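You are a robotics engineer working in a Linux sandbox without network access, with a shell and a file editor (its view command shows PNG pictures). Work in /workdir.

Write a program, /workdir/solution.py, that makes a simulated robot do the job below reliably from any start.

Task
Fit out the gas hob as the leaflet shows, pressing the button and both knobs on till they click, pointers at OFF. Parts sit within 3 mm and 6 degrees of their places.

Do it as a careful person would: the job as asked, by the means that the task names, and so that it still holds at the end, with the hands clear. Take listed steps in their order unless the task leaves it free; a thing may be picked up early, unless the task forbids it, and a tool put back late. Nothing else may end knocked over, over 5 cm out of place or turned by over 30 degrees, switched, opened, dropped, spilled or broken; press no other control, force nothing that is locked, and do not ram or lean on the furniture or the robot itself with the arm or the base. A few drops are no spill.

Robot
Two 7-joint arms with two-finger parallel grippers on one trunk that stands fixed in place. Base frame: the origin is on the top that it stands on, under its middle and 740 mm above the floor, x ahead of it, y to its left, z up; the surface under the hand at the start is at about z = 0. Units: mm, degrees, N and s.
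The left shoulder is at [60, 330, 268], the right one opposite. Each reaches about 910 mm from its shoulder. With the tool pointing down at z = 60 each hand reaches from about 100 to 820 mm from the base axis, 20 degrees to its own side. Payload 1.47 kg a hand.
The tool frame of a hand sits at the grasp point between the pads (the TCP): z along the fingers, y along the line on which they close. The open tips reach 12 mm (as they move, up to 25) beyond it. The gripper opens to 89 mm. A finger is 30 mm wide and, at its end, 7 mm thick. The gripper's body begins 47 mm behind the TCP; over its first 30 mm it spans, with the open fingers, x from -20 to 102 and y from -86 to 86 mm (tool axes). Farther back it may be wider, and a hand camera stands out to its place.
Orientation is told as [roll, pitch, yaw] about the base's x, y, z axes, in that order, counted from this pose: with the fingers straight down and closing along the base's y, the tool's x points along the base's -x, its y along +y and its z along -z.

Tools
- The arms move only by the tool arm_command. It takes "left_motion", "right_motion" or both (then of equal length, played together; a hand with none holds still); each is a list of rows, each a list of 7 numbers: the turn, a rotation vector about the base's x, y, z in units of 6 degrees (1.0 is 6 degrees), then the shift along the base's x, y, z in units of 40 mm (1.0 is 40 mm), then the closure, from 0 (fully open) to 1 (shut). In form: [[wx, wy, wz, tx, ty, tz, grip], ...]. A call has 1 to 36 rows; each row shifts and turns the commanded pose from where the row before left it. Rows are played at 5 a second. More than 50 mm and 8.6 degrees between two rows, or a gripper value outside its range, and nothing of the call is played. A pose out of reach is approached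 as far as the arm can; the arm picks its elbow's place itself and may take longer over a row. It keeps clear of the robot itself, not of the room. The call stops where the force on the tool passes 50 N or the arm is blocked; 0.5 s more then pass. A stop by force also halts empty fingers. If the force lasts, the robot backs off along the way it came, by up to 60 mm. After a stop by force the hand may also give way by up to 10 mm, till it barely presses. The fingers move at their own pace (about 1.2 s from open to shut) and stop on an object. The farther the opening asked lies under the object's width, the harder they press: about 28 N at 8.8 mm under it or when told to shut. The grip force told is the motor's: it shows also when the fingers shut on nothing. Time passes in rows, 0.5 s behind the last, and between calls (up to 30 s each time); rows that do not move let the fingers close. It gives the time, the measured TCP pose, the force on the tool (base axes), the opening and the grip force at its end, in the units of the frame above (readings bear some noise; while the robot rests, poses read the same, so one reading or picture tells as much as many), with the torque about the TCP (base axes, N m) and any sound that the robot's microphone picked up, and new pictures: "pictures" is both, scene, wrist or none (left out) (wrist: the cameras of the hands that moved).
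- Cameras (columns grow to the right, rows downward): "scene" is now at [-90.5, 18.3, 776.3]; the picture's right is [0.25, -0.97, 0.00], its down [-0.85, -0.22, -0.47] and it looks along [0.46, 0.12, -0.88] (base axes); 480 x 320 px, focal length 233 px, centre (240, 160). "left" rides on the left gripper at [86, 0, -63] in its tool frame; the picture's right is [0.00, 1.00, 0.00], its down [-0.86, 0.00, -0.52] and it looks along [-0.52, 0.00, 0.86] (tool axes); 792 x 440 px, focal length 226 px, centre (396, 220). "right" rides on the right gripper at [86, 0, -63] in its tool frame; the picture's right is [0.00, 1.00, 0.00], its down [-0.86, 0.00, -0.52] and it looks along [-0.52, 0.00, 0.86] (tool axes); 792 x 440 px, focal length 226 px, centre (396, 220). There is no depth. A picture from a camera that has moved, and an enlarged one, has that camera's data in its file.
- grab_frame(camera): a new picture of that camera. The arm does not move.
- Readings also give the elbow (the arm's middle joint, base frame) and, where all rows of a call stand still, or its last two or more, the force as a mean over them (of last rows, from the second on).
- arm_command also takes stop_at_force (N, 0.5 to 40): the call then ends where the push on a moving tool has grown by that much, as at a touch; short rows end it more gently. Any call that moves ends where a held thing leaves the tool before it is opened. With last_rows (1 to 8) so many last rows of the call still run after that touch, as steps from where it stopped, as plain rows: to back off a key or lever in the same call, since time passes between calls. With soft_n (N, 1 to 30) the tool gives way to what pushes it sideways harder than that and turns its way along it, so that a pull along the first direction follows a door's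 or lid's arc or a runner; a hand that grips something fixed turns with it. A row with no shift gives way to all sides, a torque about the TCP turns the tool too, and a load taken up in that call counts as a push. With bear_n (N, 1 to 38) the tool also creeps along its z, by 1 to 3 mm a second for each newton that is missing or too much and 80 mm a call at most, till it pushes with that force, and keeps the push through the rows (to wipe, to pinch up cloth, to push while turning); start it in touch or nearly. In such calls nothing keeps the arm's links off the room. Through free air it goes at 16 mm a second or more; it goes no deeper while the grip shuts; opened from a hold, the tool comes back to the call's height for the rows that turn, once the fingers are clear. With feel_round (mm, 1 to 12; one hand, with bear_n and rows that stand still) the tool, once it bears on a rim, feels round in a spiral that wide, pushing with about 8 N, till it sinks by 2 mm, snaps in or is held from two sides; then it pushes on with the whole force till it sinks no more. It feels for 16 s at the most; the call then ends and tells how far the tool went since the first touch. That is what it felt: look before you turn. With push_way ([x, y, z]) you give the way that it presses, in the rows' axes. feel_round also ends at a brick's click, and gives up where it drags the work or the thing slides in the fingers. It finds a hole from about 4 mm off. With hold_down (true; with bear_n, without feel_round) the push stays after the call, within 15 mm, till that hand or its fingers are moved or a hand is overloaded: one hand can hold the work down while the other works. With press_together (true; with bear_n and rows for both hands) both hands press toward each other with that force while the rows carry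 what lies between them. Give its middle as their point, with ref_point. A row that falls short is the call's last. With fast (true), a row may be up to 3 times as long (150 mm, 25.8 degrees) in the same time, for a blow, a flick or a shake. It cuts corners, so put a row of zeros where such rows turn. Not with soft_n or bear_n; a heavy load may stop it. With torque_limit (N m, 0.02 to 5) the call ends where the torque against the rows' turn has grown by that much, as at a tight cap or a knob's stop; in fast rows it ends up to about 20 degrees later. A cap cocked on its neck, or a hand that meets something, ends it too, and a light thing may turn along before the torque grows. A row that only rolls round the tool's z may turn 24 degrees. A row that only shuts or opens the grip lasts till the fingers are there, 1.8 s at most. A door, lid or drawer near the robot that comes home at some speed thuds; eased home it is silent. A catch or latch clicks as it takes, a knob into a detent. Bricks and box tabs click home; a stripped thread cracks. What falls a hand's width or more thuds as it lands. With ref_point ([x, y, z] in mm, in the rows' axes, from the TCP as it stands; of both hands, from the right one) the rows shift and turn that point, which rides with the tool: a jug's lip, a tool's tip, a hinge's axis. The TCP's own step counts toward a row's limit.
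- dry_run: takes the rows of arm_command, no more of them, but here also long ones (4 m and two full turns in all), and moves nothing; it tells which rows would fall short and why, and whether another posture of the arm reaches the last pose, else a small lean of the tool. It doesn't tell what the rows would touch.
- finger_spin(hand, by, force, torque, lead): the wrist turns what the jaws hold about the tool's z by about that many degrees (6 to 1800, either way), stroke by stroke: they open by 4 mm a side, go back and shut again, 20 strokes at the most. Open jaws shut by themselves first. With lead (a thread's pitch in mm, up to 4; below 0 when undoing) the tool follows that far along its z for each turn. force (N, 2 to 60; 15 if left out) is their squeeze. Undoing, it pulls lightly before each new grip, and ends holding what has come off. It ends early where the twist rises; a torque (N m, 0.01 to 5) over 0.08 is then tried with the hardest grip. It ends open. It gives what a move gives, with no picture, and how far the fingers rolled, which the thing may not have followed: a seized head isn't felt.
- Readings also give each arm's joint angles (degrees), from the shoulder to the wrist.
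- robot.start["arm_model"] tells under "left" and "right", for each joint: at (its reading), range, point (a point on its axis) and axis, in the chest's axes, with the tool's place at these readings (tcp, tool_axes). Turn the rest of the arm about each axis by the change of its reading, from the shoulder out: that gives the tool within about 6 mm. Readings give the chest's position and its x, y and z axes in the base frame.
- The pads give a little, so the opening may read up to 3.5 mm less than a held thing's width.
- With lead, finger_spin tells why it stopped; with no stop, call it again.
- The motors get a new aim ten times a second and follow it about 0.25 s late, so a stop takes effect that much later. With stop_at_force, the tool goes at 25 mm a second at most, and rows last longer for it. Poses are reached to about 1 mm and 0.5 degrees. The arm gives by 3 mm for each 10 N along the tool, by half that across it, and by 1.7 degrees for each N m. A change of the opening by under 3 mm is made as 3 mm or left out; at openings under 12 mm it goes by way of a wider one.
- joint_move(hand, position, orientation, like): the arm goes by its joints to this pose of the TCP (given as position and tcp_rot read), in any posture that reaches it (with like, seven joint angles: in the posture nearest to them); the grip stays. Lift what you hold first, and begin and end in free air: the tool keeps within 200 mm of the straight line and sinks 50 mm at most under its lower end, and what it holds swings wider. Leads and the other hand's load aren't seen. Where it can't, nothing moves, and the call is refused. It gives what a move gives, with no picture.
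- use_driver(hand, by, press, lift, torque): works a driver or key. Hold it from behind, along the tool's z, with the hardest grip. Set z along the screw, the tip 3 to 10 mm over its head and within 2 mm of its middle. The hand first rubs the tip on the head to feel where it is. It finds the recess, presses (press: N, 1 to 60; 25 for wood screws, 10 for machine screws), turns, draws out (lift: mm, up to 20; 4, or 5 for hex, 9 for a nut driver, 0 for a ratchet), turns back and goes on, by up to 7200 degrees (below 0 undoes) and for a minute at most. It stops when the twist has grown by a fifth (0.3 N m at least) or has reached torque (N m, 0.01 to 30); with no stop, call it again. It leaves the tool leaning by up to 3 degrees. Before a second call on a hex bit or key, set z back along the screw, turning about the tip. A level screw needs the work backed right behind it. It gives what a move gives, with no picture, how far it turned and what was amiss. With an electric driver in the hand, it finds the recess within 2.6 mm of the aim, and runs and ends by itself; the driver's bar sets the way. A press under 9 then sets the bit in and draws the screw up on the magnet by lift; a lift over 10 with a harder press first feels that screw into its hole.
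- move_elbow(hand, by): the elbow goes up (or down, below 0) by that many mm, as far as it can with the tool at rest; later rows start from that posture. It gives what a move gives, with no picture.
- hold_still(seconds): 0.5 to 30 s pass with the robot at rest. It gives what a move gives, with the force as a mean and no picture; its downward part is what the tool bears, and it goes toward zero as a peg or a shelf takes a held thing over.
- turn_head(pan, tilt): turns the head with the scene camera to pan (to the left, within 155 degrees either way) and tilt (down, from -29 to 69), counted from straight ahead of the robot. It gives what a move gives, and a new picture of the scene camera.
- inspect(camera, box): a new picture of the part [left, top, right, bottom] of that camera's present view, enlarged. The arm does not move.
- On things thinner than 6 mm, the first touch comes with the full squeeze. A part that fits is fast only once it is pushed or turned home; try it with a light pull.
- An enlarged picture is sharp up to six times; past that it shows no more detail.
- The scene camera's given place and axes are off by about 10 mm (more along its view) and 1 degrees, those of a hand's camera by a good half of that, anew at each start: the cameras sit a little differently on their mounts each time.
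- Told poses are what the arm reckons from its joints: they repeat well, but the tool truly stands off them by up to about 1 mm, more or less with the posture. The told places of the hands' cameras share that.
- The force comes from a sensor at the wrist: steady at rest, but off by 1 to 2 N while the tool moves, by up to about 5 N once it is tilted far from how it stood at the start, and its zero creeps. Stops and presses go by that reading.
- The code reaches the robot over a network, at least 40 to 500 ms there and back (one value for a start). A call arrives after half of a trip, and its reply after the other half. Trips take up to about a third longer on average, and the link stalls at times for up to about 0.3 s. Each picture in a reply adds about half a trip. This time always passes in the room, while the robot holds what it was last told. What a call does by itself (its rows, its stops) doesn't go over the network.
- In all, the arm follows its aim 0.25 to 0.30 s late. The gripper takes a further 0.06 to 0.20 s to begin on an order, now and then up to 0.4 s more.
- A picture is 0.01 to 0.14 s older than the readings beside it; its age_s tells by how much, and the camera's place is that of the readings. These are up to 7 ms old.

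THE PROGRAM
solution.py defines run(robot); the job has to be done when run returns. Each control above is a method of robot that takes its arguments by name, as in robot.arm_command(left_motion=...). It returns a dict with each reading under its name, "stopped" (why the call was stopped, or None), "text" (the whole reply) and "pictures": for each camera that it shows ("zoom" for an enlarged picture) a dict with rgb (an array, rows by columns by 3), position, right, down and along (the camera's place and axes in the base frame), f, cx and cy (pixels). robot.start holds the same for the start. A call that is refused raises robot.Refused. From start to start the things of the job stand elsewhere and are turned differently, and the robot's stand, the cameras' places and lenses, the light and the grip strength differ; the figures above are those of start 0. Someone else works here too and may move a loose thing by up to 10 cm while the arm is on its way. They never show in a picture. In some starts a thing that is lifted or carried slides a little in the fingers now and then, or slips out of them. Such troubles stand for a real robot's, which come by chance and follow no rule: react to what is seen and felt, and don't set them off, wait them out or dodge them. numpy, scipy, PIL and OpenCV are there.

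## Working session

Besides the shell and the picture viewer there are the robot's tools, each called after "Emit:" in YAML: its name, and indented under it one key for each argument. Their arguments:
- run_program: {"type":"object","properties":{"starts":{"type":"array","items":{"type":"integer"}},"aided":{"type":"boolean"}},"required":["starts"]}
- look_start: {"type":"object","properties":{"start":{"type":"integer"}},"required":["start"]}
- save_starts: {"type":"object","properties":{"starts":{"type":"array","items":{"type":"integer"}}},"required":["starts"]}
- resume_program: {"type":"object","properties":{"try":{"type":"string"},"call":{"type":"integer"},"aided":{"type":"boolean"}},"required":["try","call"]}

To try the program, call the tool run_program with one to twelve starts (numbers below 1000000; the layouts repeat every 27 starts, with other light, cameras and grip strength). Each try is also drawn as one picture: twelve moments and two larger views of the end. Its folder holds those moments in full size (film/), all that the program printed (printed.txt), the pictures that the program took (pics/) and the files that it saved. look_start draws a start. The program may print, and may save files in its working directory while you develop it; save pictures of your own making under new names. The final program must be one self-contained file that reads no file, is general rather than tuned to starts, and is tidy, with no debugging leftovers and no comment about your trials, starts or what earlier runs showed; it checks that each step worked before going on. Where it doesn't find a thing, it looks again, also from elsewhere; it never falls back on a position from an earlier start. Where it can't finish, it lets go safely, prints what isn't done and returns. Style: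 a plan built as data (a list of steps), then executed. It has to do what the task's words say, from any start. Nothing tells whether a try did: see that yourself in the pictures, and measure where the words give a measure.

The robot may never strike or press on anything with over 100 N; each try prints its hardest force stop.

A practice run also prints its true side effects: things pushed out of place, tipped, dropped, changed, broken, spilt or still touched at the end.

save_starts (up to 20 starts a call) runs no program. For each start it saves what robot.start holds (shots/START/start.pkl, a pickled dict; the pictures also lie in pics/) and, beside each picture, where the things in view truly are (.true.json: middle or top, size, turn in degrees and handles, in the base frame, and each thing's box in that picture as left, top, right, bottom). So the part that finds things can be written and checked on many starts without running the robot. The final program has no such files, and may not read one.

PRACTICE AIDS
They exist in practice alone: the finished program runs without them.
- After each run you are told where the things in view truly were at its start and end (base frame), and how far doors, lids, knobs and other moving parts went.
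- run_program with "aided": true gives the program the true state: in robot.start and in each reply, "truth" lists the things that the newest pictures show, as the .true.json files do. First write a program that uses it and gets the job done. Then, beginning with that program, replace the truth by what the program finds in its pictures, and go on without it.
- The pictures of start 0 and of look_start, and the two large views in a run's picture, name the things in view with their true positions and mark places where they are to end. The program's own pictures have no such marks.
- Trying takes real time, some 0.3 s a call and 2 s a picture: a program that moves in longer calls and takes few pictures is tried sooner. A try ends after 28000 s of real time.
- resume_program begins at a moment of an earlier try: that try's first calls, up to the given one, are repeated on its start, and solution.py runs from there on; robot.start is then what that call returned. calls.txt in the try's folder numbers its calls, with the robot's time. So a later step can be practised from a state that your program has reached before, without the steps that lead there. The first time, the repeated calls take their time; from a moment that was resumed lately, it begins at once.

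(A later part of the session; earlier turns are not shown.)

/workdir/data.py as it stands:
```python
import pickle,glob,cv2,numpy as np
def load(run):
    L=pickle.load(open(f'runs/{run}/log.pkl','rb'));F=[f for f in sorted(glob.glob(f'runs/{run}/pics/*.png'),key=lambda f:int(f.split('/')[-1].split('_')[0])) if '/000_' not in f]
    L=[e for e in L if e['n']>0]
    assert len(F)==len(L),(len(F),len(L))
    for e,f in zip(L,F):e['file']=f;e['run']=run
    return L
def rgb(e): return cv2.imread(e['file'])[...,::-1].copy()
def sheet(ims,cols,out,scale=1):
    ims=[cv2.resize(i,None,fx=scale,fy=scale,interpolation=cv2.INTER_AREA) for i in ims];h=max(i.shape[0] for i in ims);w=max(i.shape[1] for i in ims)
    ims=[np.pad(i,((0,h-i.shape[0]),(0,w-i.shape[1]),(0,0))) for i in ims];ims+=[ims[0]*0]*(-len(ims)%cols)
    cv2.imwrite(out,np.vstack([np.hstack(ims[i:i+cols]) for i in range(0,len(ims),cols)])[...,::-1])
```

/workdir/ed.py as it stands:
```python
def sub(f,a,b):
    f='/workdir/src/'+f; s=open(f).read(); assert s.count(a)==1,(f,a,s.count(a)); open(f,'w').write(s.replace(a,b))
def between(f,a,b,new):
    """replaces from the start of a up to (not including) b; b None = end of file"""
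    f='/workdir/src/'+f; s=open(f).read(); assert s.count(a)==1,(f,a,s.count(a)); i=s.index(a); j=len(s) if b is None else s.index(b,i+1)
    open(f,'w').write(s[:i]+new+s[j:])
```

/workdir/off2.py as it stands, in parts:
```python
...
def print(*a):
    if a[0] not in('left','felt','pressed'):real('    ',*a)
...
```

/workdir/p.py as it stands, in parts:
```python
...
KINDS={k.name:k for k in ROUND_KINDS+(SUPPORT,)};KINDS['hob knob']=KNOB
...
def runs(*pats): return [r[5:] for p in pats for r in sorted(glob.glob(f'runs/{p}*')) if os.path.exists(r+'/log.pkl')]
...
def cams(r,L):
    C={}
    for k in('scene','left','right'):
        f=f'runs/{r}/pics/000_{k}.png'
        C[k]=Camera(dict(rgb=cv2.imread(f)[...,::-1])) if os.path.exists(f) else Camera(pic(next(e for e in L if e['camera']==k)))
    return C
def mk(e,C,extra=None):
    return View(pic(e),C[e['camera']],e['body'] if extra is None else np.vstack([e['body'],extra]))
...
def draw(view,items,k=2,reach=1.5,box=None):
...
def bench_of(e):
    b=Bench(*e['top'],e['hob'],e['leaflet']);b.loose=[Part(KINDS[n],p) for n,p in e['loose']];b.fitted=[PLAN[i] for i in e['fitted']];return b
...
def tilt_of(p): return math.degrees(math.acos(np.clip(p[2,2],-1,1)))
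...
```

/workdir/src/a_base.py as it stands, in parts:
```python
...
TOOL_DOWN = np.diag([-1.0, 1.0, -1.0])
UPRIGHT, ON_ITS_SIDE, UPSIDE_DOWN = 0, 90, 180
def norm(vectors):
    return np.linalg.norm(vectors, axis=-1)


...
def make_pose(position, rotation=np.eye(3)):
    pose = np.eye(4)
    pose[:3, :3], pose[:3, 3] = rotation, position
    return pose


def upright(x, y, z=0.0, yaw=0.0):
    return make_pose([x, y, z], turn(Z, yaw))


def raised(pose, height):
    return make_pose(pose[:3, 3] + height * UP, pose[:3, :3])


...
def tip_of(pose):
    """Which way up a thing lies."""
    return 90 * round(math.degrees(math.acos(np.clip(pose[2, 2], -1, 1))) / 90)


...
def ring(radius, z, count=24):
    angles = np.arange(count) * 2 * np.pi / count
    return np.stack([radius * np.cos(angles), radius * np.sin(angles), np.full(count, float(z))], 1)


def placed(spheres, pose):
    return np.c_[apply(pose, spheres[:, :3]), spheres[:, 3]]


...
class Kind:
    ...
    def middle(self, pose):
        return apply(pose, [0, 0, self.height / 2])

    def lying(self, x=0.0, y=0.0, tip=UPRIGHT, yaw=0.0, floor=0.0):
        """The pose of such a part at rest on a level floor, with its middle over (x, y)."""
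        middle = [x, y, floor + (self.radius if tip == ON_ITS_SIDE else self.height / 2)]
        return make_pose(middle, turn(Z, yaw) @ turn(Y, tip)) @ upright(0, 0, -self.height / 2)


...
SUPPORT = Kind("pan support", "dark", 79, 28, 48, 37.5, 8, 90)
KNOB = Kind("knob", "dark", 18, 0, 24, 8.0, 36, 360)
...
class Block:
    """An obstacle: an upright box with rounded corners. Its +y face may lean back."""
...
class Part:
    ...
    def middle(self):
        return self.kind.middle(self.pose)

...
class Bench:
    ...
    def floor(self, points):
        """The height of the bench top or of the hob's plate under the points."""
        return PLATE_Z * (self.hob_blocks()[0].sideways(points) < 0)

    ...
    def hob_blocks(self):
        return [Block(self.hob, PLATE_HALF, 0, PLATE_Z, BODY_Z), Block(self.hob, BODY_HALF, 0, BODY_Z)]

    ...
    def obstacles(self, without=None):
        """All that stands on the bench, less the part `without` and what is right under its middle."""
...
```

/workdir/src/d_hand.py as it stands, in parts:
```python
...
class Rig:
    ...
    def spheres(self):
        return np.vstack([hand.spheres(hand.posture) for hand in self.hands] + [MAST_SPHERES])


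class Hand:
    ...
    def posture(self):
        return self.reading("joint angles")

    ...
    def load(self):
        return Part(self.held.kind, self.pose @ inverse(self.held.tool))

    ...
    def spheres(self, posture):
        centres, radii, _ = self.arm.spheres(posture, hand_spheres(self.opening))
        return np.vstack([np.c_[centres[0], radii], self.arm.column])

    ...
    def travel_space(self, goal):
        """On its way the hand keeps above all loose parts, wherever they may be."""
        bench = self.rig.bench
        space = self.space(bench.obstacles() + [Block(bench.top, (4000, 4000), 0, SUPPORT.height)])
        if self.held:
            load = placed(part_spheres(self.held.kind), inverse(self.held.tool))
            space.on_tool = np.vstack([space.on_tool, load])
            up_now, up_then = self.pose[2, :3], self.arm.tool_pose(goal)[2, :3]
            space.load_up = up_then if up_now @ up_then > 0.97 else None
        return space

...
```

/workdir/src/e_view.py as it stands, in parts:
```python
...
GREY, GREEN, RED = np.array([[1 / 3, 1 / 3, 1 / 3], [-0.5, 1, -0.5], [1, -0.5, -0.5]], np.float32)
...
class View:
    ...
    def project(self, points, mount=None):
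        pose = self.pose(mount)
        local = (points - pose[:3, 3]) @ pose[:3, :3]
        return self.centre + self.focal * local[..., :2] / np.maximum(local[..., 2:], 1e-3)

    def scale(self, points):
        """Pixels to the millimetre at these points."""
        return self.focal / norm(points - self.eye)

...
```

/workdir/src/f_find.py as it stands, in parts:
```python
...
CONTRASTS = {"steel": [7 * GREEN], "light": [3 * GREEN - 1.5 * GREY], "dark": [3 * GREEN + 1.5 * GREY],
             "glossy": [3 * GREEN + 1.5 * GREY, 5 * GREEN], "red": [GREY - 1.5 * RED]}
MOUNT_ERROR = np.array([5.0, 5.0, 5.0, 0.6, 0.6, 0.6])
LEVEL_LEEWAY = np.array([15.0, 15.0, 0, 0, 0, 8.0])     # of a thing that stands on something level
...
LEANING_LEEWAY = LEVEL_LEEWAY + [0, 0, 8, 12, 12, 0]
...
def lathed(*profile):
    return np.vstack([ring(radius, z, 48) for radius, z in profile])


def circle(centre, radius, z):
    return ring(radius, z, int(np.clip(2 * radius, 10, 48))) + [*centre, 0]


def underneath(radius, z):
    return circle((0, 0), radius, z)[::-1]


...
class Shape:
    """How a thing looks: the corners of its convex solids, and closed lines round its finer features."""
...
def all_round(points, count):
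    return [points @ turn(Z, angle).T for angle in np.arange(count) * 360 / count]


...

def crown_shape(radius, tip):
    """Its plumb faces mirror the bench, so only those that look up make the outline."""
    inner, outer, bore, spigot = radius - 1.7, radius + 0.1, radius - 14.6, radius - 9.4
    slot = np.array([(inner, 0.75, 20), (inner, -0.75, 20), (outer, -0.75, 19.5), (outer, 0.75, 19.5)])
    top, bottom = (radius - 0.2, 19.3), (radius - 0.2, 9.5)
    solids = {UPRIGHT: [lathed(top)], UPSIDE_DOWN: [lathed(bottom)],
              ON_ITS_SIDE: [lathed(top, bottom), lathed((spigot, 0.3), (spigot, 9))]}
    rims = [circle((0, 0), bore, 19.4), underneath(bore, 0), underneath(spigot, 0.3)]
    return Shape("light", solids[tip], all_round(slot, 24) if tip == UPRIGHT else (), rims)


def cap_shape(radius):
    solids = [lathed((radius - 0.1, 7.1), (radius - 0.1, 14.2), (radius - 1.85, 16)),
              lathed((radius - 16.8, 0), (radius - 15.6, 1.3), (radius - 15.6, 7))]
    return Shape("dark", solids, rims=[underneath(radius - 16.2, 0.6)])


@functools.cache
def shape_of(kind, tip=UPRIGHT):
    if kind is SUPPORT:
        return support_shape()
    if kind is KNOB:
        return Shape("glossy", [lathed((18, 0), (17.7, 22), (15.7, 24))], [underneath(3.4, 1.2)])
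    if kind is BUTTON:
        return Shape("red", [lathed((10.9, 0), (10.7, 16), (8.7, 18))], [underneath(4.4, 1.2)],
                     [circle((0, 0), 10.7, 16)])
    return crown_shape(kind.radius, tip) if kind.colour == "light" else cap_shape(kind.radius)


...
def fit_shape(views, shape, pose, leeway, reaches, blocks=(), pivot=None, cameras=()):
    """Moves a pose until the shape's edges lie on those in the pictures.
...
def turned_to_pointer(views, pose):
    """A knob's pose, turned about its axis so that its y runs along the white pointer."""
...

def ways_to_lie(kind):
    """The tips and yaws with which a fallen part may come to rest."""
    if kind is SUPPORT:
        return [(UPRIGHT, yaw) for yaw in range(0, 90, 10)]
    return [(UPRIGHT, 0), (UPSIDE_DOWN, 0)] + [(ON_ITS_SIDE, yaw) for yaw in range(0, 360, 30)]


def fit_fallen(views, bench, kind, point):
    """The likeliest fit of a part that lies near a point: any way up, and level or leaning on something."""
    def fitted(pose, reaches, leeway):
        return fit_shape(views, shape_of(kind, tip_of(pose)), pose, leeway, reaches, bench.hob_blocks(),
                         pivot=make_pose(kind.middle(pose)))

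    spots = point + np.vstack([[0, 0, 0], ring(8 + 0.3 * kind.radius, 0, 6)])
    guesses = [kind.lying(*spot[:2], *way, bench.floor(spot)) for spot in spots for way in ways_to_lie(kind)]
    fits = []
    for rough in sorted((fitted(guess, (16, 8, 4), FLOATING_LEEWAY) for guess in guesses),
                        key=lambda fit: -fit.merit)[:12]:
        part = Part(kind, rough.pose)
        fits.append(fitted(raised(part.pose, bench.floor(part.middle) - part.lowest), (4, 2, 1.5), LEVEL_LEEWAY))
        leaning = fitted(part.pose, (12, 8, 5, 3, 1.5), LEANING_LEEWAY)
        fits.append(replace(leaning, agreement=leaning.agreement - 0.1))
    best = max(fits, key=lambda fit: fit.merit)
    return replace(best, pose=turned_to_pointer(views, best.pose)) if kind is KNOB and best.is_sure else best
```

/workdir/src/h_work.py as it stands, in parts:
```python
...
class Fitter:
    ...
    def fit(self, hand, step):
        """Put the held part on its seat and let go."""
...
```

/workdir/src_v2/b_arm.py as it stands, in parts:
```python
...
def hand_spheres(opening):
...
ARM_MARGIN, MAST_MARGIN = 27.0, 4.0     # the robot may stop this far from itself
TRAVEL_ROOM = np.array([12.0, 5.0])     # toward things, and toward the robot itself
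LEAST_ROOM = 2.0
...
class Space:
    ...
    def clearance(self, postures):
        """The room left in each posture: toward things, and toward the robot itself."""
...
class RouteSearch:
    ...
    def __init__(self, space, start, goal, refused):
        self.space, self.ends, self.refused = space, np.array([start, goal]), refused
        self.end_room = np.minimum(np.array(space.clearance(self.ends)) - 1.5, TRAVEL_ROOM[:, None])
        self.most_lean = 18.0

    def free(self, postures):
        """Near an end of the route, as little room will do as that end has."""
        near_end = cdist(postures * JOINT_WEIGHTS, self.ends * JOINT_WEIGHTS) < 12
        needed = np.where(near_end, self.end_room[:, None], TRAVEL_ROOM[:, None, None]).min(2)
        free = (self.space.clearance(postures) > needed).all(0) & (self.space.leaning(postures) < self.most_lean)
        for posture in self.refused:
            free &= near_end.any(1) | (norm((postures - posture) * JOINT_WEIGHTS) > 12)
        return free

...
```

Emit:
run_program:
  starts: [2,4,7,8,9,10]
  aided: true

```text
start 2: the program ran to its end; ended at 405 s after 226 calls; force stops 0; side effects: none; picture: runs/030_start2/film.png
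truly, at the start (base frame, mm): gas hob middle [304.0, 141.0, 33.0], turned -83.0 degrees; large burner crown middle [202.0, 571.0, 10.0], turned -91.0 degrees; large burner cap middle [247.0, 434.0, 8.0], turned 63.0 degrees; pan support middle [439.0, 532.0, 24.0], turned -51.0 degrees; small burner crown middle [98.0, 111.0, 10.0], turned 38.0 degrees; small burner cap middle [92.0, -172.0, 8.0], turned 50.0 degrees; pan support middle [592.0, -166.0, 24.0], turned 102.0 degrees; hob knob middle [123.0, 232.0, 12.0], turned 135.0 degrees; hob knob middle [284.0, -175.0, 12.0], turned 105.0 degrees; spark button middle [436.0, -180.0, 9.0], turned 111.0 degrees; gas hob leaflet middle [614.0, 209.0, 133.0], turned -84.0 degrees
truly, at the end (base frame, mm): gas hob middle [304.0, 141.0, 33.0], turned -83.0 degrees; large burner crown middle [289.0, 257.0, 66.0], turned -146.0 degrees; large burner cap middle [342.0, 149.0, 50.0], turned -130.0 degrees; pan support middle [439.0, 532.0, 24.0], turned -51.0 degrees; small burner crown middle [202.0, -183.0, 10.0], turned -105.0 degrees; small burner cap middle [96.0, -106.0, 8.0], turned 52.0 degrees; pan support middle [592.0, -166.0, 24.0], turned 102.0 degrees; hob knob middle [239.0, 254.0, 60.0], turned -61.0 degrees; hob knob middle [284.0, -175.0, 12.0], turned 105.0 degrees; spark button middle [302.0, 80.0, 65.0], turned 65.0 degrees; gas hob leaflet middle [614.0, 209.0, 133.0], turned -84.0 degrees

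start 4: the program ran to its end; ended at 355 s after 232 calls; force stops 0; side effects: none; picture: runs/030_start4/film.png
truly, at the start (base frame, mm): gas hob middle [385.0, 406.0, 33.0], turned -129.0 degrees; large burner crown middle [430.0, 737.0, 10.0], turned 108.0 degrees; large burner cap middle [548.0, 644.0, 8.0], turned 140.0 degrees; pan support middle [825.0, 486.0, 24.0], turned -115.0 degrees; small burner crown middle [105.0, 203.0, 10.0], turned 154.0 degrees; small burner cap middle [356.0, 70.0, 8.0], turned -89.0 degrees; pan support middle [290.0, -97.0, 24.0], turned 106.0 degrees; hob knob middle [326.0, 625.0, 12.0], turned -37.0 degrees; hob knob middle [167.0, 81.0, 12.0], turned 154.0 degrees; spark button middle [49.0, 94.0, 9.0], turned 2.0 degrees; gas hob leaflet middle [662.0, 196.0, 133.0], turned -130.0 degrees
truly, at the end (base frame, mm): gas hob middle [385.0, 406.0, 33.0], turned -129.0 degrees; large burner crown middle [433.0, 751.0, 30.0], turned 2.0 degrees; large burner cap middle [569.0, 688.0, 30.0], turned -120.0 degrees; pan support middle [825.0, 486.0, 24.0], turned -115.0 degrees; small burner crown middle [363.0, 413.0, 58.0], turned -174.0 degrees; small burner cap middle [318.0, 360.0, 51.0], turned 0.0 degrees; pan support middle [290.0, -97.0, 24.0], turned 106.0 degrees; hob knob middle [462.0, 494.0, 68.0], turned 158.0 degrees; hob knob middle [167.0, 81.0, 12.0], turned 154.0 degrees; spark button middle [454.0, 492.0, 89.0], turned -179.0 degrees; gas hob leaflet middle [662.0, 196.0, 133.0], turned -130.0 degrees

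start 7: the program ran to its end; ended at 394 s after 238 calls; force stops 0; side effects: none; picture: runs/030_start7/film.png
truly, at the start (base frame, mm): gas hob middle [469.0, -329.0, 33.0], turned 53.0 degrees; large burner crown middle [304.0, -223.0, 10.0], turned -137.0 degrees; large burner cap middle [121.0, -51.0, 8.0], turned 107.0 degrees; pan support middle [343.0, 177.0, 24.0], turned 164.0 degrees; small burner crown middle [655.0, -658.0, 10.0], turned 2.0 degrees; small burner cap middle [725.0, -501.0, 8.0], turned -78.0 degrees; pan support middle [832.0, -328.0, 24.0], turned -31.0 degrees; hob knob middle [236.0, -80.0, 12.0], turned 66.0 degrees; hob knob middle [594.0, -476.0, 12.0], turned -122.0 degrees; spark button middle [635.0, -439.0, 9.0], turned -13.0 degrees; gas hob leaflet middle [676.0, -2.0, 133.0], turned -40.0 degrees
truly, at the end (base frame, mm): gas hob middle [469.0, -329.0, 33.0], turned 53.0 degrees; large burner crown middle [329.0, -430.0, 54.0], turned 103.0 degrees; large burner cap middle [264.0, 42.0, 8.0], turned -165.0 degrees; pan support middle [343.0, 177.0, 24.0], turned 164.0 degrees; small burner crown middle [505.0, -236.0, 52.0], turned 63.0 degrees; small burner cap middle [385.0, -442.0, 57.0], turned 50.0 degrees; pan support middle [832.0, -328.0, 24.0], turned -31.0 degrees; hob knob middle [401.0, -113.0, 18.0], turned 24.0 degrees; hob knob middle [594.0, -476.0, 12.0], turned -122.0 degrees; spark button middle [661.0, -442.0, 9.0], turned 28.0 degrees; gas hob leaflet middle [676.0, -2.0, 133.0], turned -40.0 degrees

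start 8: the program ran to its end; ended at 471 s after 255 calls; force stops 0; side effects: none; picture: runs/030_start8/film.png
truly, at the start (base frame, mm): gas hob middle [305.0, 317.0, 33.0], turned -90.0 degrees; large burner crown middle [266.0, 650.0, 10.0], turned -176.0 degrees; large burner cap middle [90.0, 689.0, 8.0], turned -90.0 degrees; pan support middle [439.0, 676.0, 24.0], turned -107.0 degrees; small burner crown middle [37.0, 101.0, 10.0], turned -34.0 degrees; small burner cap middle [266.0, -40.0, 8.0], turned -20.0 degrees; pan support middle [476.0, -52.0, 24.0], turned 89.0 degrees; hob knob middle [272.0, 719.0, 12.0], turned 3.0 degrees; hob knob middle [134.0, 116.0, 12.0], turned 142.0 degrees; spark button middle [105.0, 45.0, 9.0], turned -82.0 degrees; gas hob leaflet middle [576.0, 321.0, 133.0], turned -93.0 degrees
truly, at the end (base frame, mm): gas hob middle [305.0, 317.0, 33.0], turned -90.0 degrees; large burner cap middle [282.0, 446.0, 64.0], turned -34.0 degrees; pan support middle [439.0, 676.0, 24.0], turned -107.0 degrees; small burner crown middle [322.0, 493.0, 58.0], turned -80.0 degrees; small burner cap middle [241.0, 212.0, 50.0], turned -166.0 degrees; pan support middle [476.0, -52.0, 24.0], turned 89.0 degrees; hob knob middle [165.0, 161.0, 12.0], turned -178.0 degrees; spark button middle [308.0, 288.0, 65.0], turned 24.0 degrees; gas hob leaflet middle [576.0, 321.0, 133.0], turned -93.0 degrees

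start 9: the program ran to its end; ended at 477 s after 250 calls; force stops 1, the hardest at 155 N; side effects: none; picture: runs/030_start9/film.png
truly, at the start (base frame, mm): gas hob middle [473.0, 312.0, 33.0], turned -134.0 degrees; large burner crown middle [312.0, 445.0, 10.0], turned 131.0 degrees; large burner cap middle [619.0, 647.0, 8.0], turned -36.0 degrees; pan support middle [789.0, 540.0, 24.0], turned 59.0 degrees; small burner crown middle [185.0, 306.0, 10.0], turned 62.0 degrees; small burner cap middle [95.0, 61.0, 8.0], turned -146.0 degrees; pan support middle [374.0, -90.0, 24.0], turned -168.0 degrees; hob knob middle [712.0, 332.0, 12.0], turned -3.0 degrees; hob knob middle [229.0, 90.0, 12.0], turned -180.0 degrees; spark button middle [312.0, 94.0, 9.0], turned 165.0 degrees; gas hob leaflet middle [728.0, 121.0, 133.0], turned -133.0 degrees
truly, at the end (base frame, mm): gas hob middle [473.0, 312.0, 33.0], turned -134.0 degrees; large burner crown middle [266.0, 430.0, 10.0], turned -83.0 degrees; large burner cap middle [604.0, 631.0, 30.0], turned 0.0 degrees; pan support middle [789.0, 540.0, 24.0], turned 59.0 degrees; small burner crown middle [410.0, 515.0, 23.0], turned -58.0 degrees; small burner cap middle [168.0, 160.0, 8.0], turned 137.0 degrees; pan support middle [374.0, -90.0, 24.0], turned -168.0 degrees; hob knob middle [712.0, 332.0, 12.0], turned -3.0 degrees; hob knob middle [608.0, 457.0, 60.0], turned 144.0 degrees; spark button middle [268.0, 78.0, 9.0], turned 150.0 degrees

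start 10: the program ran to its end; ended at 442 s after 241 calls; force stops 0; side effects: none; picture: runs/030_start10/film.png
truly, at the start (base frame, mm): gas hob middle [269.0, 395.0, 33.0], turned -84.0 degrees; large burner crown middle [257.0, 719.0, 10.0], turned -65.0 degrees; large burner cap middle [38.0, 673.0, 8.0], turned -171.0 degrees; pan support middle [427.0, 750.0, 24.0], turned 178.0 degrees; small burner crown middle [114.0, 168.0, 10.0], turned 166.0 degrees; small burner cap middle [201.0, 63.0, 8.0], turned 61.0 degrees; pan support middle [595.0, 79.0, 24.0], turned 55.0 degrees; hob knob middle [97.0, 819.0, 12.0], turned 6.0 degrees; hob knob middle [324.0, 73.0, 12.0], turned -141.0 degrees; spark button middle [394.0, 133.0, 9.0], turned -127.0 degrees; gas hob leaflet middle [531.0, 428.0, 133.0], turned -94.0 degrees
truly, at the end (base frame, mm): gas hob middle [269.0, 395.0, 33.0], turned -84.0 degrees; large burner crown middle [232.0, 726.0, 30.0], turned 151.0 degrees; large burner cap middle [178.0, 715.0, 30.0], turned -180.0 degrees; pan support middle [427.0, 750.0, 24.0], turned 178.0 degrees; small burner crown middle [237.0, 311.0, 52.0], turned 42.0 degrees; small burner cap middle [332.0, 349.0, 50.0], turned 60.0 degrees; pan support middle [595.0, 79.0, 24.0], turned 55.0 degrees; hob knob middle [48.0, 786.0, 18.0], turned -39.0 degrees; hob knob middle [324.0, 73.0, 12.0], turned -141.0 degrees; spark button middle [305.0, 315.0, 51.0], turned 98.0 degrees; gas hob leaflet middle [531.0, 428.0, 133.0], turned -94.0 degrees
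```

```bash
cd /workdir && for d in runs/030_*; do echo "### $d"; grep -v "REFUSED\|on seat True\|home True\|move \|^hob\|Not done" $d/out.txt | cut -c1-250 | head -30; done; grep -n -i "force" runs/030_start9/calls.txt | grep -v stop_at_force | head
```

```text
### runs/030_start10
UPSET small burner crown hob
   examined [238. 307.] pic 24 3 -> [237. 311.  52.] tilt 0 0.90 1.12 ([237.0, 311.0, 52.0], 0) 2s
UPSET large burner crown side
   examined [226. 725.] pic 32 3 -> [232. 726.  30.] tilt 90 0.51 0.63 ([232.0, 726.0, 30.0], 90) 2s
UPSET small burner cap hobtoss
   examined [318. 348.] pic 40 3 -> [332. 348.  50.] tilt 180 0.84 0.97 ([332.0, 349.0, 50.0], 180) 1s
UPSET large burner cap side
   examined [177. 723.] pic 48 3 -> [178. 715.  30.] tilt 90 0.82 0.99 ([178.0, 715.0, 30.0], 90) 2s
UPSET knob toss
   examined [ 39. 778.] pic 56 3 -> [ 48. 785.  18.] tilt 90 0.80 0.80 ([48.0, 786.0, 18.0], 90) 2s
UPSET spark button hob
   examined [294. 322.] pic 64 3 -> [305. 315.  51.] tilt 0 0.89 1.11 ([305.0, 315.0, 51.0], 0) 1s
real s 445 cpu 30
### runs/030_start2
UPSET small burner crown side
SETBACK the small burner crown cannot be put there with this grip
UPSET large burner crown hob
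   examined [277. 241.] pic 32 3 -> [289. 256.  67.] tilt 0 0.67 0.83 ([289.0, 257.0, 66.0], 0) 2s
UPSET small burner cap hob
SETBACK the small burner cap is no longer where it was
   examined [ 110. -121.] pic 38 3 -> [  97. -107.    8.] tilt 0 0.88 0.88 ([96.0, -106.0, 8.0], 0) 1s
UPSET large burner cap hob
   examined [331. 146.] pic 46 3 -> [343. 149.  50.] tilt 0 0.75 0.75 ([342.0, 149.0, 50.0], 0) 2s
UPSET knob hob
   examined [248. 244.] pic 54 3 -> [239. 254.  60.] tilt 90 0.78 0.84 ([239.0, 254.0, 60.0], 90) 1s
UPSET spark button hob
   examined [289.  95.] pic 62 3 -> [302.  81.  66.] tilt 1 0.86 1.07 ([302.0, 80.0, 65.0], 0) 1s
real s 418 cpu 34
### runs/030_start4
UPSET small burner crown hob
   examined [367. 422.] pic 24 3 -> [362. 413.  58.] tilt 34 0.67 0.83 ([363.0, 413.0, 58.0], 35) 2s
UPSET large burner crown side
   examined [434. 765.] pic 32 3 -> [433. 752.  30.] tilt 90 0.44 0.55 ([433.0, 751.0, 30.0], 90) 2s
UPSET small burner cap hob
   SLID pic 36 [-0.4 -0.7  0.2] tilt 0.9 0.96 0.89
   examined [328. 355.] pic 40 3 -> [318. 360.  51.] tilt 19 0.76 0.76 ([318.0, 360.0, 51.0], 18) 1s
UPSET large burner cap side
   examined [558. 678.] pic 48 3 -> [569. 688.  30.] tilt 90 0.79 0.86 ([569.0, 688.0, 30.0], 90) 2s
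UPSET knob hob
   examined [460. 493.] pic 56 3 -> [462. 494.  69.] tilt 0 0.80 0.80 ([462.0, 494.0, 68.0], 0) 1s
UPSET spark button hob
   examined [444. 506.] pic 64 3 -> [454. 492.  89.] tilt 83 0.46 0.57 ([454.0, 492.0, 89.0], 0) 1s
real s 407 cpu 31
### runs/030_start7
UPSET small burner crown hobtoss
   examined [ 503. -251.] pic 22 3 -> [ 505. -236.   52.] tilt 0 0.78 0.97 ([505.0, -236.0, 52.0], 0) 2s
UPSET large burner crown hob
   examined [ 332. -426.] pic 30 3 -> [ 329. -430.   55.] tilt 6 0.69 0.85 ([329.0, -430.0, 54.0], 6) 2s
UPSET small burner cap hob
   SLID pic 34 [ 0.2 -0.4 -0.8] tilt 1.1 0.93 0.81
   examined [ 378. -427.] pic 38 3 -> [ 385. -442.   58.] tilt 8 0.73 0.73 ([385.0, -442.0, 57.0], 10) 2s
UPSET large burner cap toss
   examined [257.  34.] pic 46 3 -> [263.  42.   8.] tilt 180 0.82 1.02 ([264.0, 42.0, 8.0], 180) 2s
UPSET knob toss
   examined [ 388. -106.] pic 54 3 -> [ 400. -113.   18.] tilt 90 0.87 0.96 ([401.0, -113.0, 18.0], 90) 1s
UPSET spark button side
   examined [ 663. -440.] pic 62 3 -> [ 661. -442.    9.] tilt 180 0.93 1.10 ([661.0, -442.0, 9.0], 180) 1s
real s 412 cpu 30
### runs/030_start8
UPSET small burner crown hob
   SLID pic 20 [ 0.1 -0.4 -0.7] tilt 0.4 0.75 0.84
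   examined [333. 505.] pic 24 3 -> [321. 493.  56.] tilt 36 0.41 0.51 ([322.0, 493.0, 58.0], 43) 2s
UPSET large burner crown toss
   105 195.4 arm_command left [183.4, 644.0, 119.3] [10.1, -53.5, 18.2] w 80.4 left SHORT: row 3 (row 3: joint 7 at its end (1 is at the shoulder); short by 8.0 mm and 2.0 degrees)
   examined [272. 683.] pic 32 3 -> [279. 669.  10.] tilt 0 0.93 1.16 ([279.0, 668.0, 10.0], 0) 2s
UPSET small burner cap hobtoss
   examined [235. 213.] pic 40 3 -> [241. 212.  50.] tilt 180 0.95 1.18 ([241.0, 212.0, 50.0], 180) 1s
UPSET large burner cap hob
   SLID pic 44 [ 1.4  0.1 -0.5] tilt 0.8 0.96 0.98
   examined [292. 438.] pic 48 3 -> [282. 446.  64.] tilt 0 0.71 0.71 ([282.0, 446.0, 64.0], 0) 1s
UPSET knob toss
   examined [152. 154.] pic 56 3 -> [165. 161.  14.] tilt 0 0.78 0.78 ([165.0, 161.0, 12.0], 0) 1s
UPSET spark button hob
   examined [320. 274.] pic 64 3 -> [308. 287.  67.] tilt 0 0.86 1.06 ([308.0, 288.0, 65.0], 0) 1s
real s 504 cpu 34
### runs/030_start9
UPSET small burner crown side
   examined [380. 551.] pic 24 3 -> [395. 540.  23.] tilt 90 0.59 0.74 ([394.0, 539.0, 23.0], 90) 2s
UPSET large burner crown side
   examined [280. 439.] pic 32 3 -> [266. 430.  10.] tilt 0 0.89 1.10 ([266.0, 430.0, 10.0], 0) 2s
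UPSET small burner cap toss
   examined [167. 167.] pic 40 3 -> [168. 160.   8.] tilt 180 0.90 1.12 ([168.0, 160.0, 8.0], 180) 2s
UPSET large burner cap side
   examined [592. 616.] pic 48 3 -> [605. 631.  30.] tilt 90 0.82 0.92 ([604.0, 631.0, 30.0], 90) 1s
UPSET knob hob
   examined [596. 451.] pic 56 3 -> [608. 457.  60.] tilt 90 0.83 0.91 ([608.0, 457.0, 60.0], 90) 1s
UPSET spark button side
   examined [265.  80.] pic 64 3 -> [268.  78.   9.] tilt 180 0.96 1.17 ([268.0, 78.0, 9.0], 180) 1s
real s 486 cpu 33
```

```bash
cd /workdir && cat runs/030_start9/out.txt | cut -c1-230 | grep -v examined; cat runs/030_start9/printed.txt | head; sed -n 1,3p runs/030_start9/calls.txt | cut -c1-200; grep -v "grab_frame\|inspect" runs/030_start9/calls.txt | cut -c1-140| awk '{$1="";$2="";print}' | sed 's/[0-9.]\+/N/g' | sort | uniq -c | sort -rn | head; ls runs/030_start9
```

```text
hob [472.7 311.9] -133.9 leaflet [729.  120.6] parts 9 [-0.2 -1.1 -2.1 -0.3 -0.  -0.1] [-2.5 -5.5 -3.7 -0.5  0.1 -0.1]
UPSET small burner crown side
UPSET large burner crown side
UPSET small burner cap toss
   REFUSED 122 joint_move {'hand': 'right', 'position': [104.0, 71.0, 118.0], 'orientation': [-0.0, 57.0, 45.0], 'like': [56.0, 38.0, 17.0, 93.0, 15.0, 101.0, -154.0]} it found no way there; nothing moved
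   137 264.1 joint_move right [170.2, 147.0, 86.5] [-32.6, -54.3, -156.7] w 45.2 stopped (right hand): the force on the tool passed its limit at 155 N (the readings are from after the stop); the commanded pose is now the measured 
UPSET large burner cap side
UPSET knob hob
   move left 0 [229.  88.  12.]  
UPSET spark button side
Not done: small crown on its cup; large crown on its cup; small cap on its crown; large cap on its crown; pan support over the small burner; pan support over the large burner; rear knob, pointer at OFF; front knob, pointer at OFF;
real s 486 cpu 33
1 2.3 s turn_head
2 5.6 s turn_head
3 7.8 s turn_head
    119   s joint_move
     65   s arm_command
      3   s turn_head
calls.txt
film
film.png
log.pkl
out.txt
pics
printed.txt
solution.py
```

```bash
cd /workdir && sed -n 118,145p runs/030_start9/calls.txt | cut -c1-100 | tr '\n' ';'; cat > x.py <<'E'
from p import *
L=load('030_start9')
for i,e in enumerate(L):
    if 120<e['n']<160: print(i,e['n'],e['camera'],e['by'][:3],e['tool'][:3,3],e['opening'])
e=[e for e in L if e['n']<137][-1]
print(e['loose'] and [(n,p[:3,3]) for n,p in e['loose']])
print(e['body'][:34].round())
E
python3 x.py; ls runs/030_start9/film
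```

```text
118 233.2 s joint_move;119 234.9 s joint_move;120 236.5 s joint_move;121 238.2 s joint_move;122 239.8 s joint_move;123 241.9 s joint_move;124 243.2 s joint_move;125 243.5 s grab_frame;126 245.6 s arm_command;127 247.0 s arm_command;128 247.2 s grab_frame;129 248.6 s arm_command;130 250.7 s arm_command;131 252.9 s arm_command;132 253.1 s inspect;133 255.7 s arm_command;134 255.9 s inspect;135 262.2 s joint_move;136 264.1 s joint_move;137 265.2 s joint_move;138 266.6 s arm_command;139 268.0 s arm_command;140 270.6 s joint_move;141 273.2 s joint_move;142 273.5 s grab_frame;143 275.0 s arm_command;144 280.9 s joint_move;145 281.1 s inspect;33 126 right ['wide', 'measure_loose', 'approach'] [104.2  70.1 118.5] 61.9
34 129 right ['wide', 'measure_loose', 'approach'] [105.3  71.2  59.8] 61.9
35 133 right ['zoomed', 'measure_held', 'take'] [105.7  70.8  30.3] 45.2
36 135 right ['zoomed', 'measure_held', 'take'] [104.6  71.  118.1] 45.2
37 143 right ['wide', 'work_through', 'run'] [197.1 119.3 214.8] 66.3
38 146 right ['zoomed', 'side_views', 'work_through'] [167.  166.7 138.2] 88.7
39 148 right ['zoomed', 'side_views', 'work_through'] [166.9 166.9 138. ] 88.7
40 150 right ['zoomed', 'side_views', 'work_through'] [167.3 166.6 137.7] 88.7
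[('knob', array([712.2, 332.6,   0. ])), ('large burner cap', array([619.35, 646.8 ,   0.  ])), ('pan support', array([789.38, 539.89,   0.  ])), ('pan support', array([373.48, -89.73,   0.  ])), ('knob', array([229.28,  87.65,   0.  ])), ('spark button', array([312.26,  91.93,   0.  ]))]
[[  60.  330.  198.   48.]
 [  55.  324.  268.   52.]
 [ 104.  387.  258.   54.]
 [ 115.  377.  311.   54.]
 [ 126.  368.  365.   52.]
 [  88.  320.  369.   48.]
 [  92.  303.  422.   45.]
 [ 103.  294.  475.   45.]
 [ 102.  296.  523.   46.]
 [ 104.  337.  564.   45.]
 [  66.  298.  565.   45.]
 [  30.  263.  566.   45.]
 [  36.  251.  622.   40.]
 [  55.  249.  684.   42.]
 [ 104.  299.  688.   46.]
 [  86.  318.  742.   45.]
 [  70.  336.  792.   45.]
 [  25.  318.  830.   35.]
 [  -9.  311.  866.   30.]
 [ -11.  335.  907.   42.]
 [  52.  392.  907.   48.]
 [  19.  362.  907.   45.]
 [  81.  324.  902.   52.]
 [  84.  319.  962.   42.]
 [  84.  319. 1004.   42.]
 [  78.  307. 1039.   40.]
 [  90.  332. 1039.   40.]
 [  46.  337. 1036.   20.]
 [  46.  337. 1059.   19.]
 [ 166.  282. 1082.   21.]
 [ 146.  291. 1062.   12.]
 [ 129.  298. 1051.   12.]
 [  71.  292. 1084.   27.]
 [  84.  319. 1084.   27.]]
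00_0s.png
01_14s.png
02_41s.png
03_70s.png
04_95s.png
05_126s.png
06_157s.png
07_200s.png
08_251s.png
09_315s.png
10_392s.png
11_477s.png
```

```bash
cd /workdir && cat > x.py <<'E'
from p import *
pose=make_pose([170.2,147,86.5],Rotation.from_euler('xyz',[-32.6,-54.3,-156.7],degrees=True).as_matrix()@TOOL_DOWN)
H=hand_spheres(45.2);S=placed(H,pose)
o=np.argsort(S[:,2]-S[:,3])[:4]
for i in o: print(H[i],S[i],S[i,2]-S[i,3])
print(pose)
E
python3 x.py
```

```text
[ 90.   0. -73.  21.] [279.86 151.41  49.3   21.  ] 28.29969811467479
[11.   26.1  19.25  4.2 ] [158.1  129.14  59.9    4.2 ] 55.696967432015214
[11.   26.1   7.25  4.2 ] [168.2  126.45  65.8    4.2 ] 61.596235739128204
[ 68.   0. -92.  12.] [284.06 142.07  76.51  12.  ] 64.50604385922342
[[  0.54  -0.07  -0.84 170.2 ]
 [  0.23  -0.95   0.22 147.  ]
 [ -0.81  -0.31  -0.49  86.5 ]
 [  0.     0.     0.     1.  ]]
```

```bash
cd /workdir && cat > x.py <<'E'
from ed import *
sub('b_arm.py','''TRAVEL_ROOM = np.array([12.0, 5.0])     # toward things, and toward the robot itself''',
'''TRAVEL_ROOM = np.array([12.0, 5.0, 60.0])   # toward things, toward the robot itself, and above the bench''')
sub('b_arm.py','''np.minimum(np.array(space.clearance(self.ends)) - 1.5, TRAVEL_ROOM[:, None])
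        self.most_lean = 18.0
''','''np.minimum(self.room(self.ends) - 1.5, TRAVEL_ROOM[:, None])
        self.most_lean = 18.0

    def room(self, postures):
        """The height counts apart from the things, since a loose part may have been moved anywhere."""
        centres, radii, _ = self.space.arm.spheres(postures, self.space.on_tool)
        return np.array([*self.space.clearance(postures), (centres[..., 2] - radii).min(1)])
''')
sub('b_arm.py','(self.space.clearance(postures) > needed)','(self.room(postures) > needed)')
sub('d_hand.py','''        """On its way the hand keeps above all loose parts, wherever they may be."""
        bench = self.rig.bench
        space = self.space(bench.obstacles() + [Block(bench.top, (4000, 4000), 0, SUPPORT.height)])
''','''        """The room that this arm has with its load, on the way to a posture."""
        space = self.space(self.rig.bench.obstacles())
''')
E
python3 x.py
cat > ev3.py <<'E'
from p import *
import p as P
def cases(*pats):
    for r in runs(*pats):
        L=load(r);C=cams(r,L)
        for i,e in enumerate(L):
            if 'examined' in e:
                name,point,n=e['examined'];C={k:__import__('copy').copy(c) for k,c in C.items()}
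                for x in L[i-n+1:i+1]:C[x['camera']].mount=x['mount']
                T=[t for x in L[i-n+1:i+1] for t in x['truth'] or [] if 'centre' in t and t['name'].endswith(name) and norm((t['centre']-point)[:2])<70]
                yield r,i,KINDS[name],point,(lambda L=L,C=C,i=i,n=n:[mk(x,C) for x in L[i-n+1:i+1]]),bench_of(e),T[-1] if T else None
def crop(v,items,c,k=2,half=50):
    im=draw(v,items,k);u=(v.project(c)*k);h=int(half*v.scale(c)*k)
    return cv2.resize(cv2.getRectSubPix(im,(2*h,2*h),tuple(map(float,u))),(400,400),interpolation=cv2.INTER_AREA)
if __name__=='__main__':
    ims=[]
    for r,i,kind,point,mv,b,T in cases(*sys.argv[2:] or ('029','030')):
        if sys.argv[1] not in kind.name+'all': continue
        V=mv();t=time.time();f=fit_fallen(V,b,kind,point);m=kind.middle(f.pose)
        if T or f.sureness>.45: print(r,i,kind.name,f'sure {f.sureness:.2f} merit {f.merit:.2f} tilt {tilt_of(f.pose):.0f}',T and (T.get('tilt'),(m-T['centre']).round()),f'{time.time()-t:.1f}s', '' if bool(T)==f.is_sure and (not T or norm(m-T['centre'])<4) else '<<<<')
        if T and f.sureness<.66 or not T and f.sureness>.55: ims+=[crop(v,[(fallen_shape(kind) if 'fallen_shape' in dir(P) else shape_of(kind,tip_of(f.pose)),f.pose)],m) for v in (V*3)[:3]]
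    if ims: sheet(ims[:12],3,'v/a.png')
E
python3 ev3.py crown 030
```

```text
030_start10 24 small burner crown sure 0.90 merit 1.12 tilt 0 (0, array([-0.,  0.,  0.])) 1.6s 
030_start10 32 large burner crown sure 0.51 merit 0.63 tilt 90 (90, array([0., 0., 0.])) 1.7s <<<<
030_start2 32 large burner crown sure 0.67 merit 0.83 tilt 0 (0, array([ 0., -1.,  1.])) 1.7s 
030_start4 24 small burner crown sure 0.67 merit 0.83 tilt 34 (35, array([-1.,  0., -0.])) 1.7s 
030_start4 32 large burner crown sure 0.44 merit 0.55 tilt 90 (90, array([-0.,  1.,  0.])) 1.7s <<<<
030_start7 22 small burner crown sure 0.78 merit 0.97 tilt 0 (0, array([-0.,  0.,  0.])) 1.7s 
030_start7 30 large burner crown sure 0.69 merit 0.85 tilt 6 (6, array([-0., -0.,  1.])) 1.7s 
030_start8 24 small burner crown sure 0.41 merit 0.51 tilt 36 (43, array([-1., -0., -2.])) 1.6s <<<<
030_start8 32 large burner crown sure 0.93 merit 1.16 tilt 0 (0, array([-0.,  1.,  0.])) 1.7s 
030_start9 24 small burner crown sure 0.59 merit 0.74 tilt 90 (90, array([1., 1., 0.])) 1.6s <<<<
030_start9 32 large burner crown sure 0.89 merit 1.10 tilt 0 (0, array([0., 0., 0.])) 1.8s 
```

View /workdir/v/a.png

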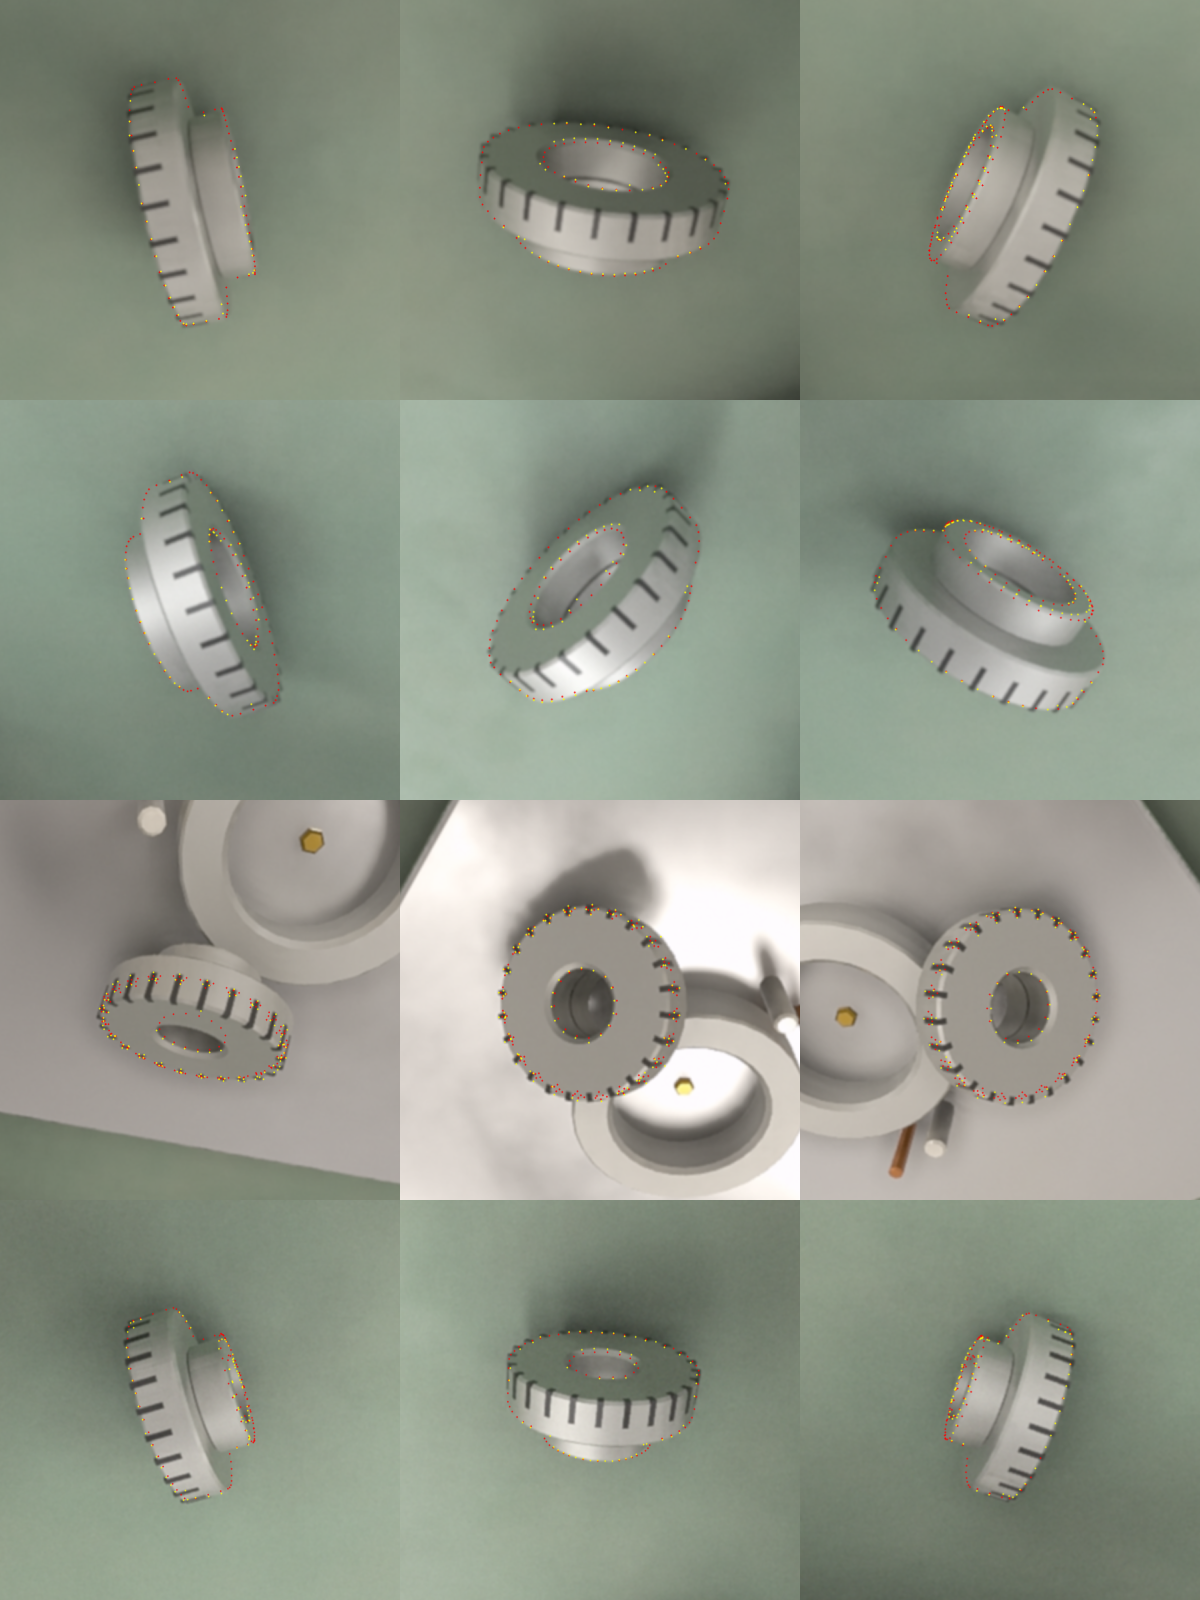

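```bash
cd /workdir && cat > x.py <<'E'
from ed import *
between('f_find.py','def crown_shape(radius, tip):','def cap_shape','''def crown_shape(radius, fallen):
    """Its plumb faces mirror the bench, so of an upright one only the top makes the outline."""
    inner, outer, bore, spigot = radius - 1.7, radius + 0.1, radius - 14.6, radius - 9.4
    notch = np.array([(inner, 0.75, 20), (inner, -0.75, 20), (outer, -0.75, 19.5), (outer, 0.75, 19.5)])
    slot = np.array([(outer, 0.75, 19), (outer, -0.75, 19), (outer, -0.75, 13.2), (outer, 0.75, 13.2)])
    top, bottom, mouth = (radius - 0.2, 19.3), (radius - 0.2, 9.5), circle((0, 0), bore, 19.4)
    if not fallen:
        return Shape("light", [lathed(top)], all_round(notch, 24), [mouth])
    return Shape("shiny", [lathed(top, bottom), lathed((spigot, 0.3), (spigot, 9))],
                 all_round(notch, 24) + all_round(slot, 24), [mouth, underneath(bore, 0)])


''')
sub('f_find.py','def shape_of(kind, tip=UPRIGHT):','def shape_of(kind, fallen=False):')
sub('f_find.py','crown_shape(kind.radius, tip) if','crown_shape(kind.radius, fallen) if')
sub('f_find.py','''5 * GREEN], "red": [GREY - 1.5 * RED]}''','''5 * GREEN], "red": [GREY - 1.5 * RED],
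             "shiny": [4 * GREEN - 2 * GREY, 2.5 * GREY, -2.5 * GREY]}''')
between('f_find.py','def ways_to_lie(kind):',None,'''def ways_to_lie(kind):
    """The tips and yaws with which a fallen part may come to rest. A flat one may lean on something."""
    if kind is SUPPORT:
        return [(UPRIGHT, yaw) for yaw in range(0, 90, 10)]
    leaning = list(itertools.product((35, 145), range(0, 360, 45))) if kind.rim else []
    return [(UPRIGHT, 0), (UPSIDE_DOWN, 0)] + [(ON_ITS_SIDE, yaw) for yaw in range(0, 360, 30)] + leaning


def fit_fallen(views, bench, kind, point):
    """The likeliest fit of a part that lies near a point: any way up, and level or leaning on something."""
    def fitted(pose, reaches, leeway):
        spin = np.r_[0, 0, 0, 8 * (tip_of(pose) == ON_ITS_SIDE), 0, 0]
        pivot = upright(*kind.middle(pose), math.degrees(math.atan2(pose[1, 2], pose[0, 2])))
        return fit_shape(views, shape_of(kind, fallen=True), pose, leeway + spin, reaches, bench.hob_blocks(), pivot)

    spots = point + np.vstack([[0, 0, 0], ring(8 + 0.3 * kind.radius, 0, 6)])
    guesses = [kind.lying(*spot[:2], *way, bench.floor(spot)) for spot in spots for way in ways_to_lie(kind)]
    fits = []
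    for rough in sorted((fitted(guess, (16, 8, 4), FLOATING_LEEWAY) for guess in guesses),
                        key=lambda fit: -fit.merit)[:12]:
        part = Part(kind, rough.pose)
        fits.append(fitted(raised(part.pose, bench.floor(part.middle) - part.lowest), (4, 2, 1.5), LEVEL_LEEWAY))
        leaning = fitted(part.pose, (8, 5, 3, 2, 1.5), LEANING_LEEWAY)
        fits.append(replace(leaning, agreement=leaning.agreement - 0.1))
    best = max(fits, key=lambda fit: fit.merit)
    return replace(best, pose=turned_to_pointer(views, best.pose)) if kind is KNOB and best.is_sure else best

''')
sub('a_base.py','''        middle = [x, y, floor + (self.radius if tip == ON_ITS_SIDE else self.height / 2)]
''','''        middle = [x, y, floor + max(self.radius * math.sin(math.radians(tip)), self.height / 2)]
''')
E
python3 x.py; python3 ev3.py crown
```

```text
029_start0 23 small burner crown sure 0.77 merit 0.96 tilt 39 (39, array([-0.,  1.,  1.])) 6.0s 
029_start3 22 small burner crown sure 0.83 merit 1.03 tilt 0 (0, array([-0.,  0.,  0.])) 6.4s 
029_start3 42 large burner crown sure 0.83 merit 1.03 tilt 0 (0, array([-1.,  1.,  0.])) 6.5s 
030_start10 24 small burner crown sure 0.93 merit 1.15 tilt 0 (0, array([-0.,  0.,  0.])) 6.4s 
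030_start10 32 large burner crown sure 0.78 merit 0.97 tilt 90 (90, array([0., 0., 0.])) 6.6s 
030_start2 32 large burner crown sure 0.74 merit 0.92 tilt 0 (0, array([ 0., -1.,  1.])) 6.3s 
030_start4 24 small burner crown sure 0.76 merit 0.95 tilt 35 (35, array([-1.,  0., -0.])) 6.5s 
030_start4 32 large burner crown sure 0.77 merit 0.95 tilt 90 (90, array([0., 1., 0.])) 6.5s 
030_start7 22 small burner crown sure 0.85 merit 1.06 tilt 0 (0, array([-0.,  0.,  0.])) 6.3s 
030_start7 30 large burner crown sure 0.76 merit 0.94 tilt 6 (6, array([-0.,  0.,  1.])) 6.3s 
030_start8 24 small burner crown sure 0.73 merit 0.91 tilt 43 (43, array([-1.,  0.,  1.])) 6.3s 
030_start8 32 large burner crown sure 0.90 merit 1.11 tilt 0 (0, array([-0.,  1.,  0.])) 6.7s 
030_start9 24 small burner crown sure 0.80 merit 0.99 tilt 92 (90, array([1., 1., 0.])) 6.3s 
030_start9 32 large burner crown sure 0.83 merit 1.03 tilt 0 (0, array([0., 0., 0.])) 6.7s 
```

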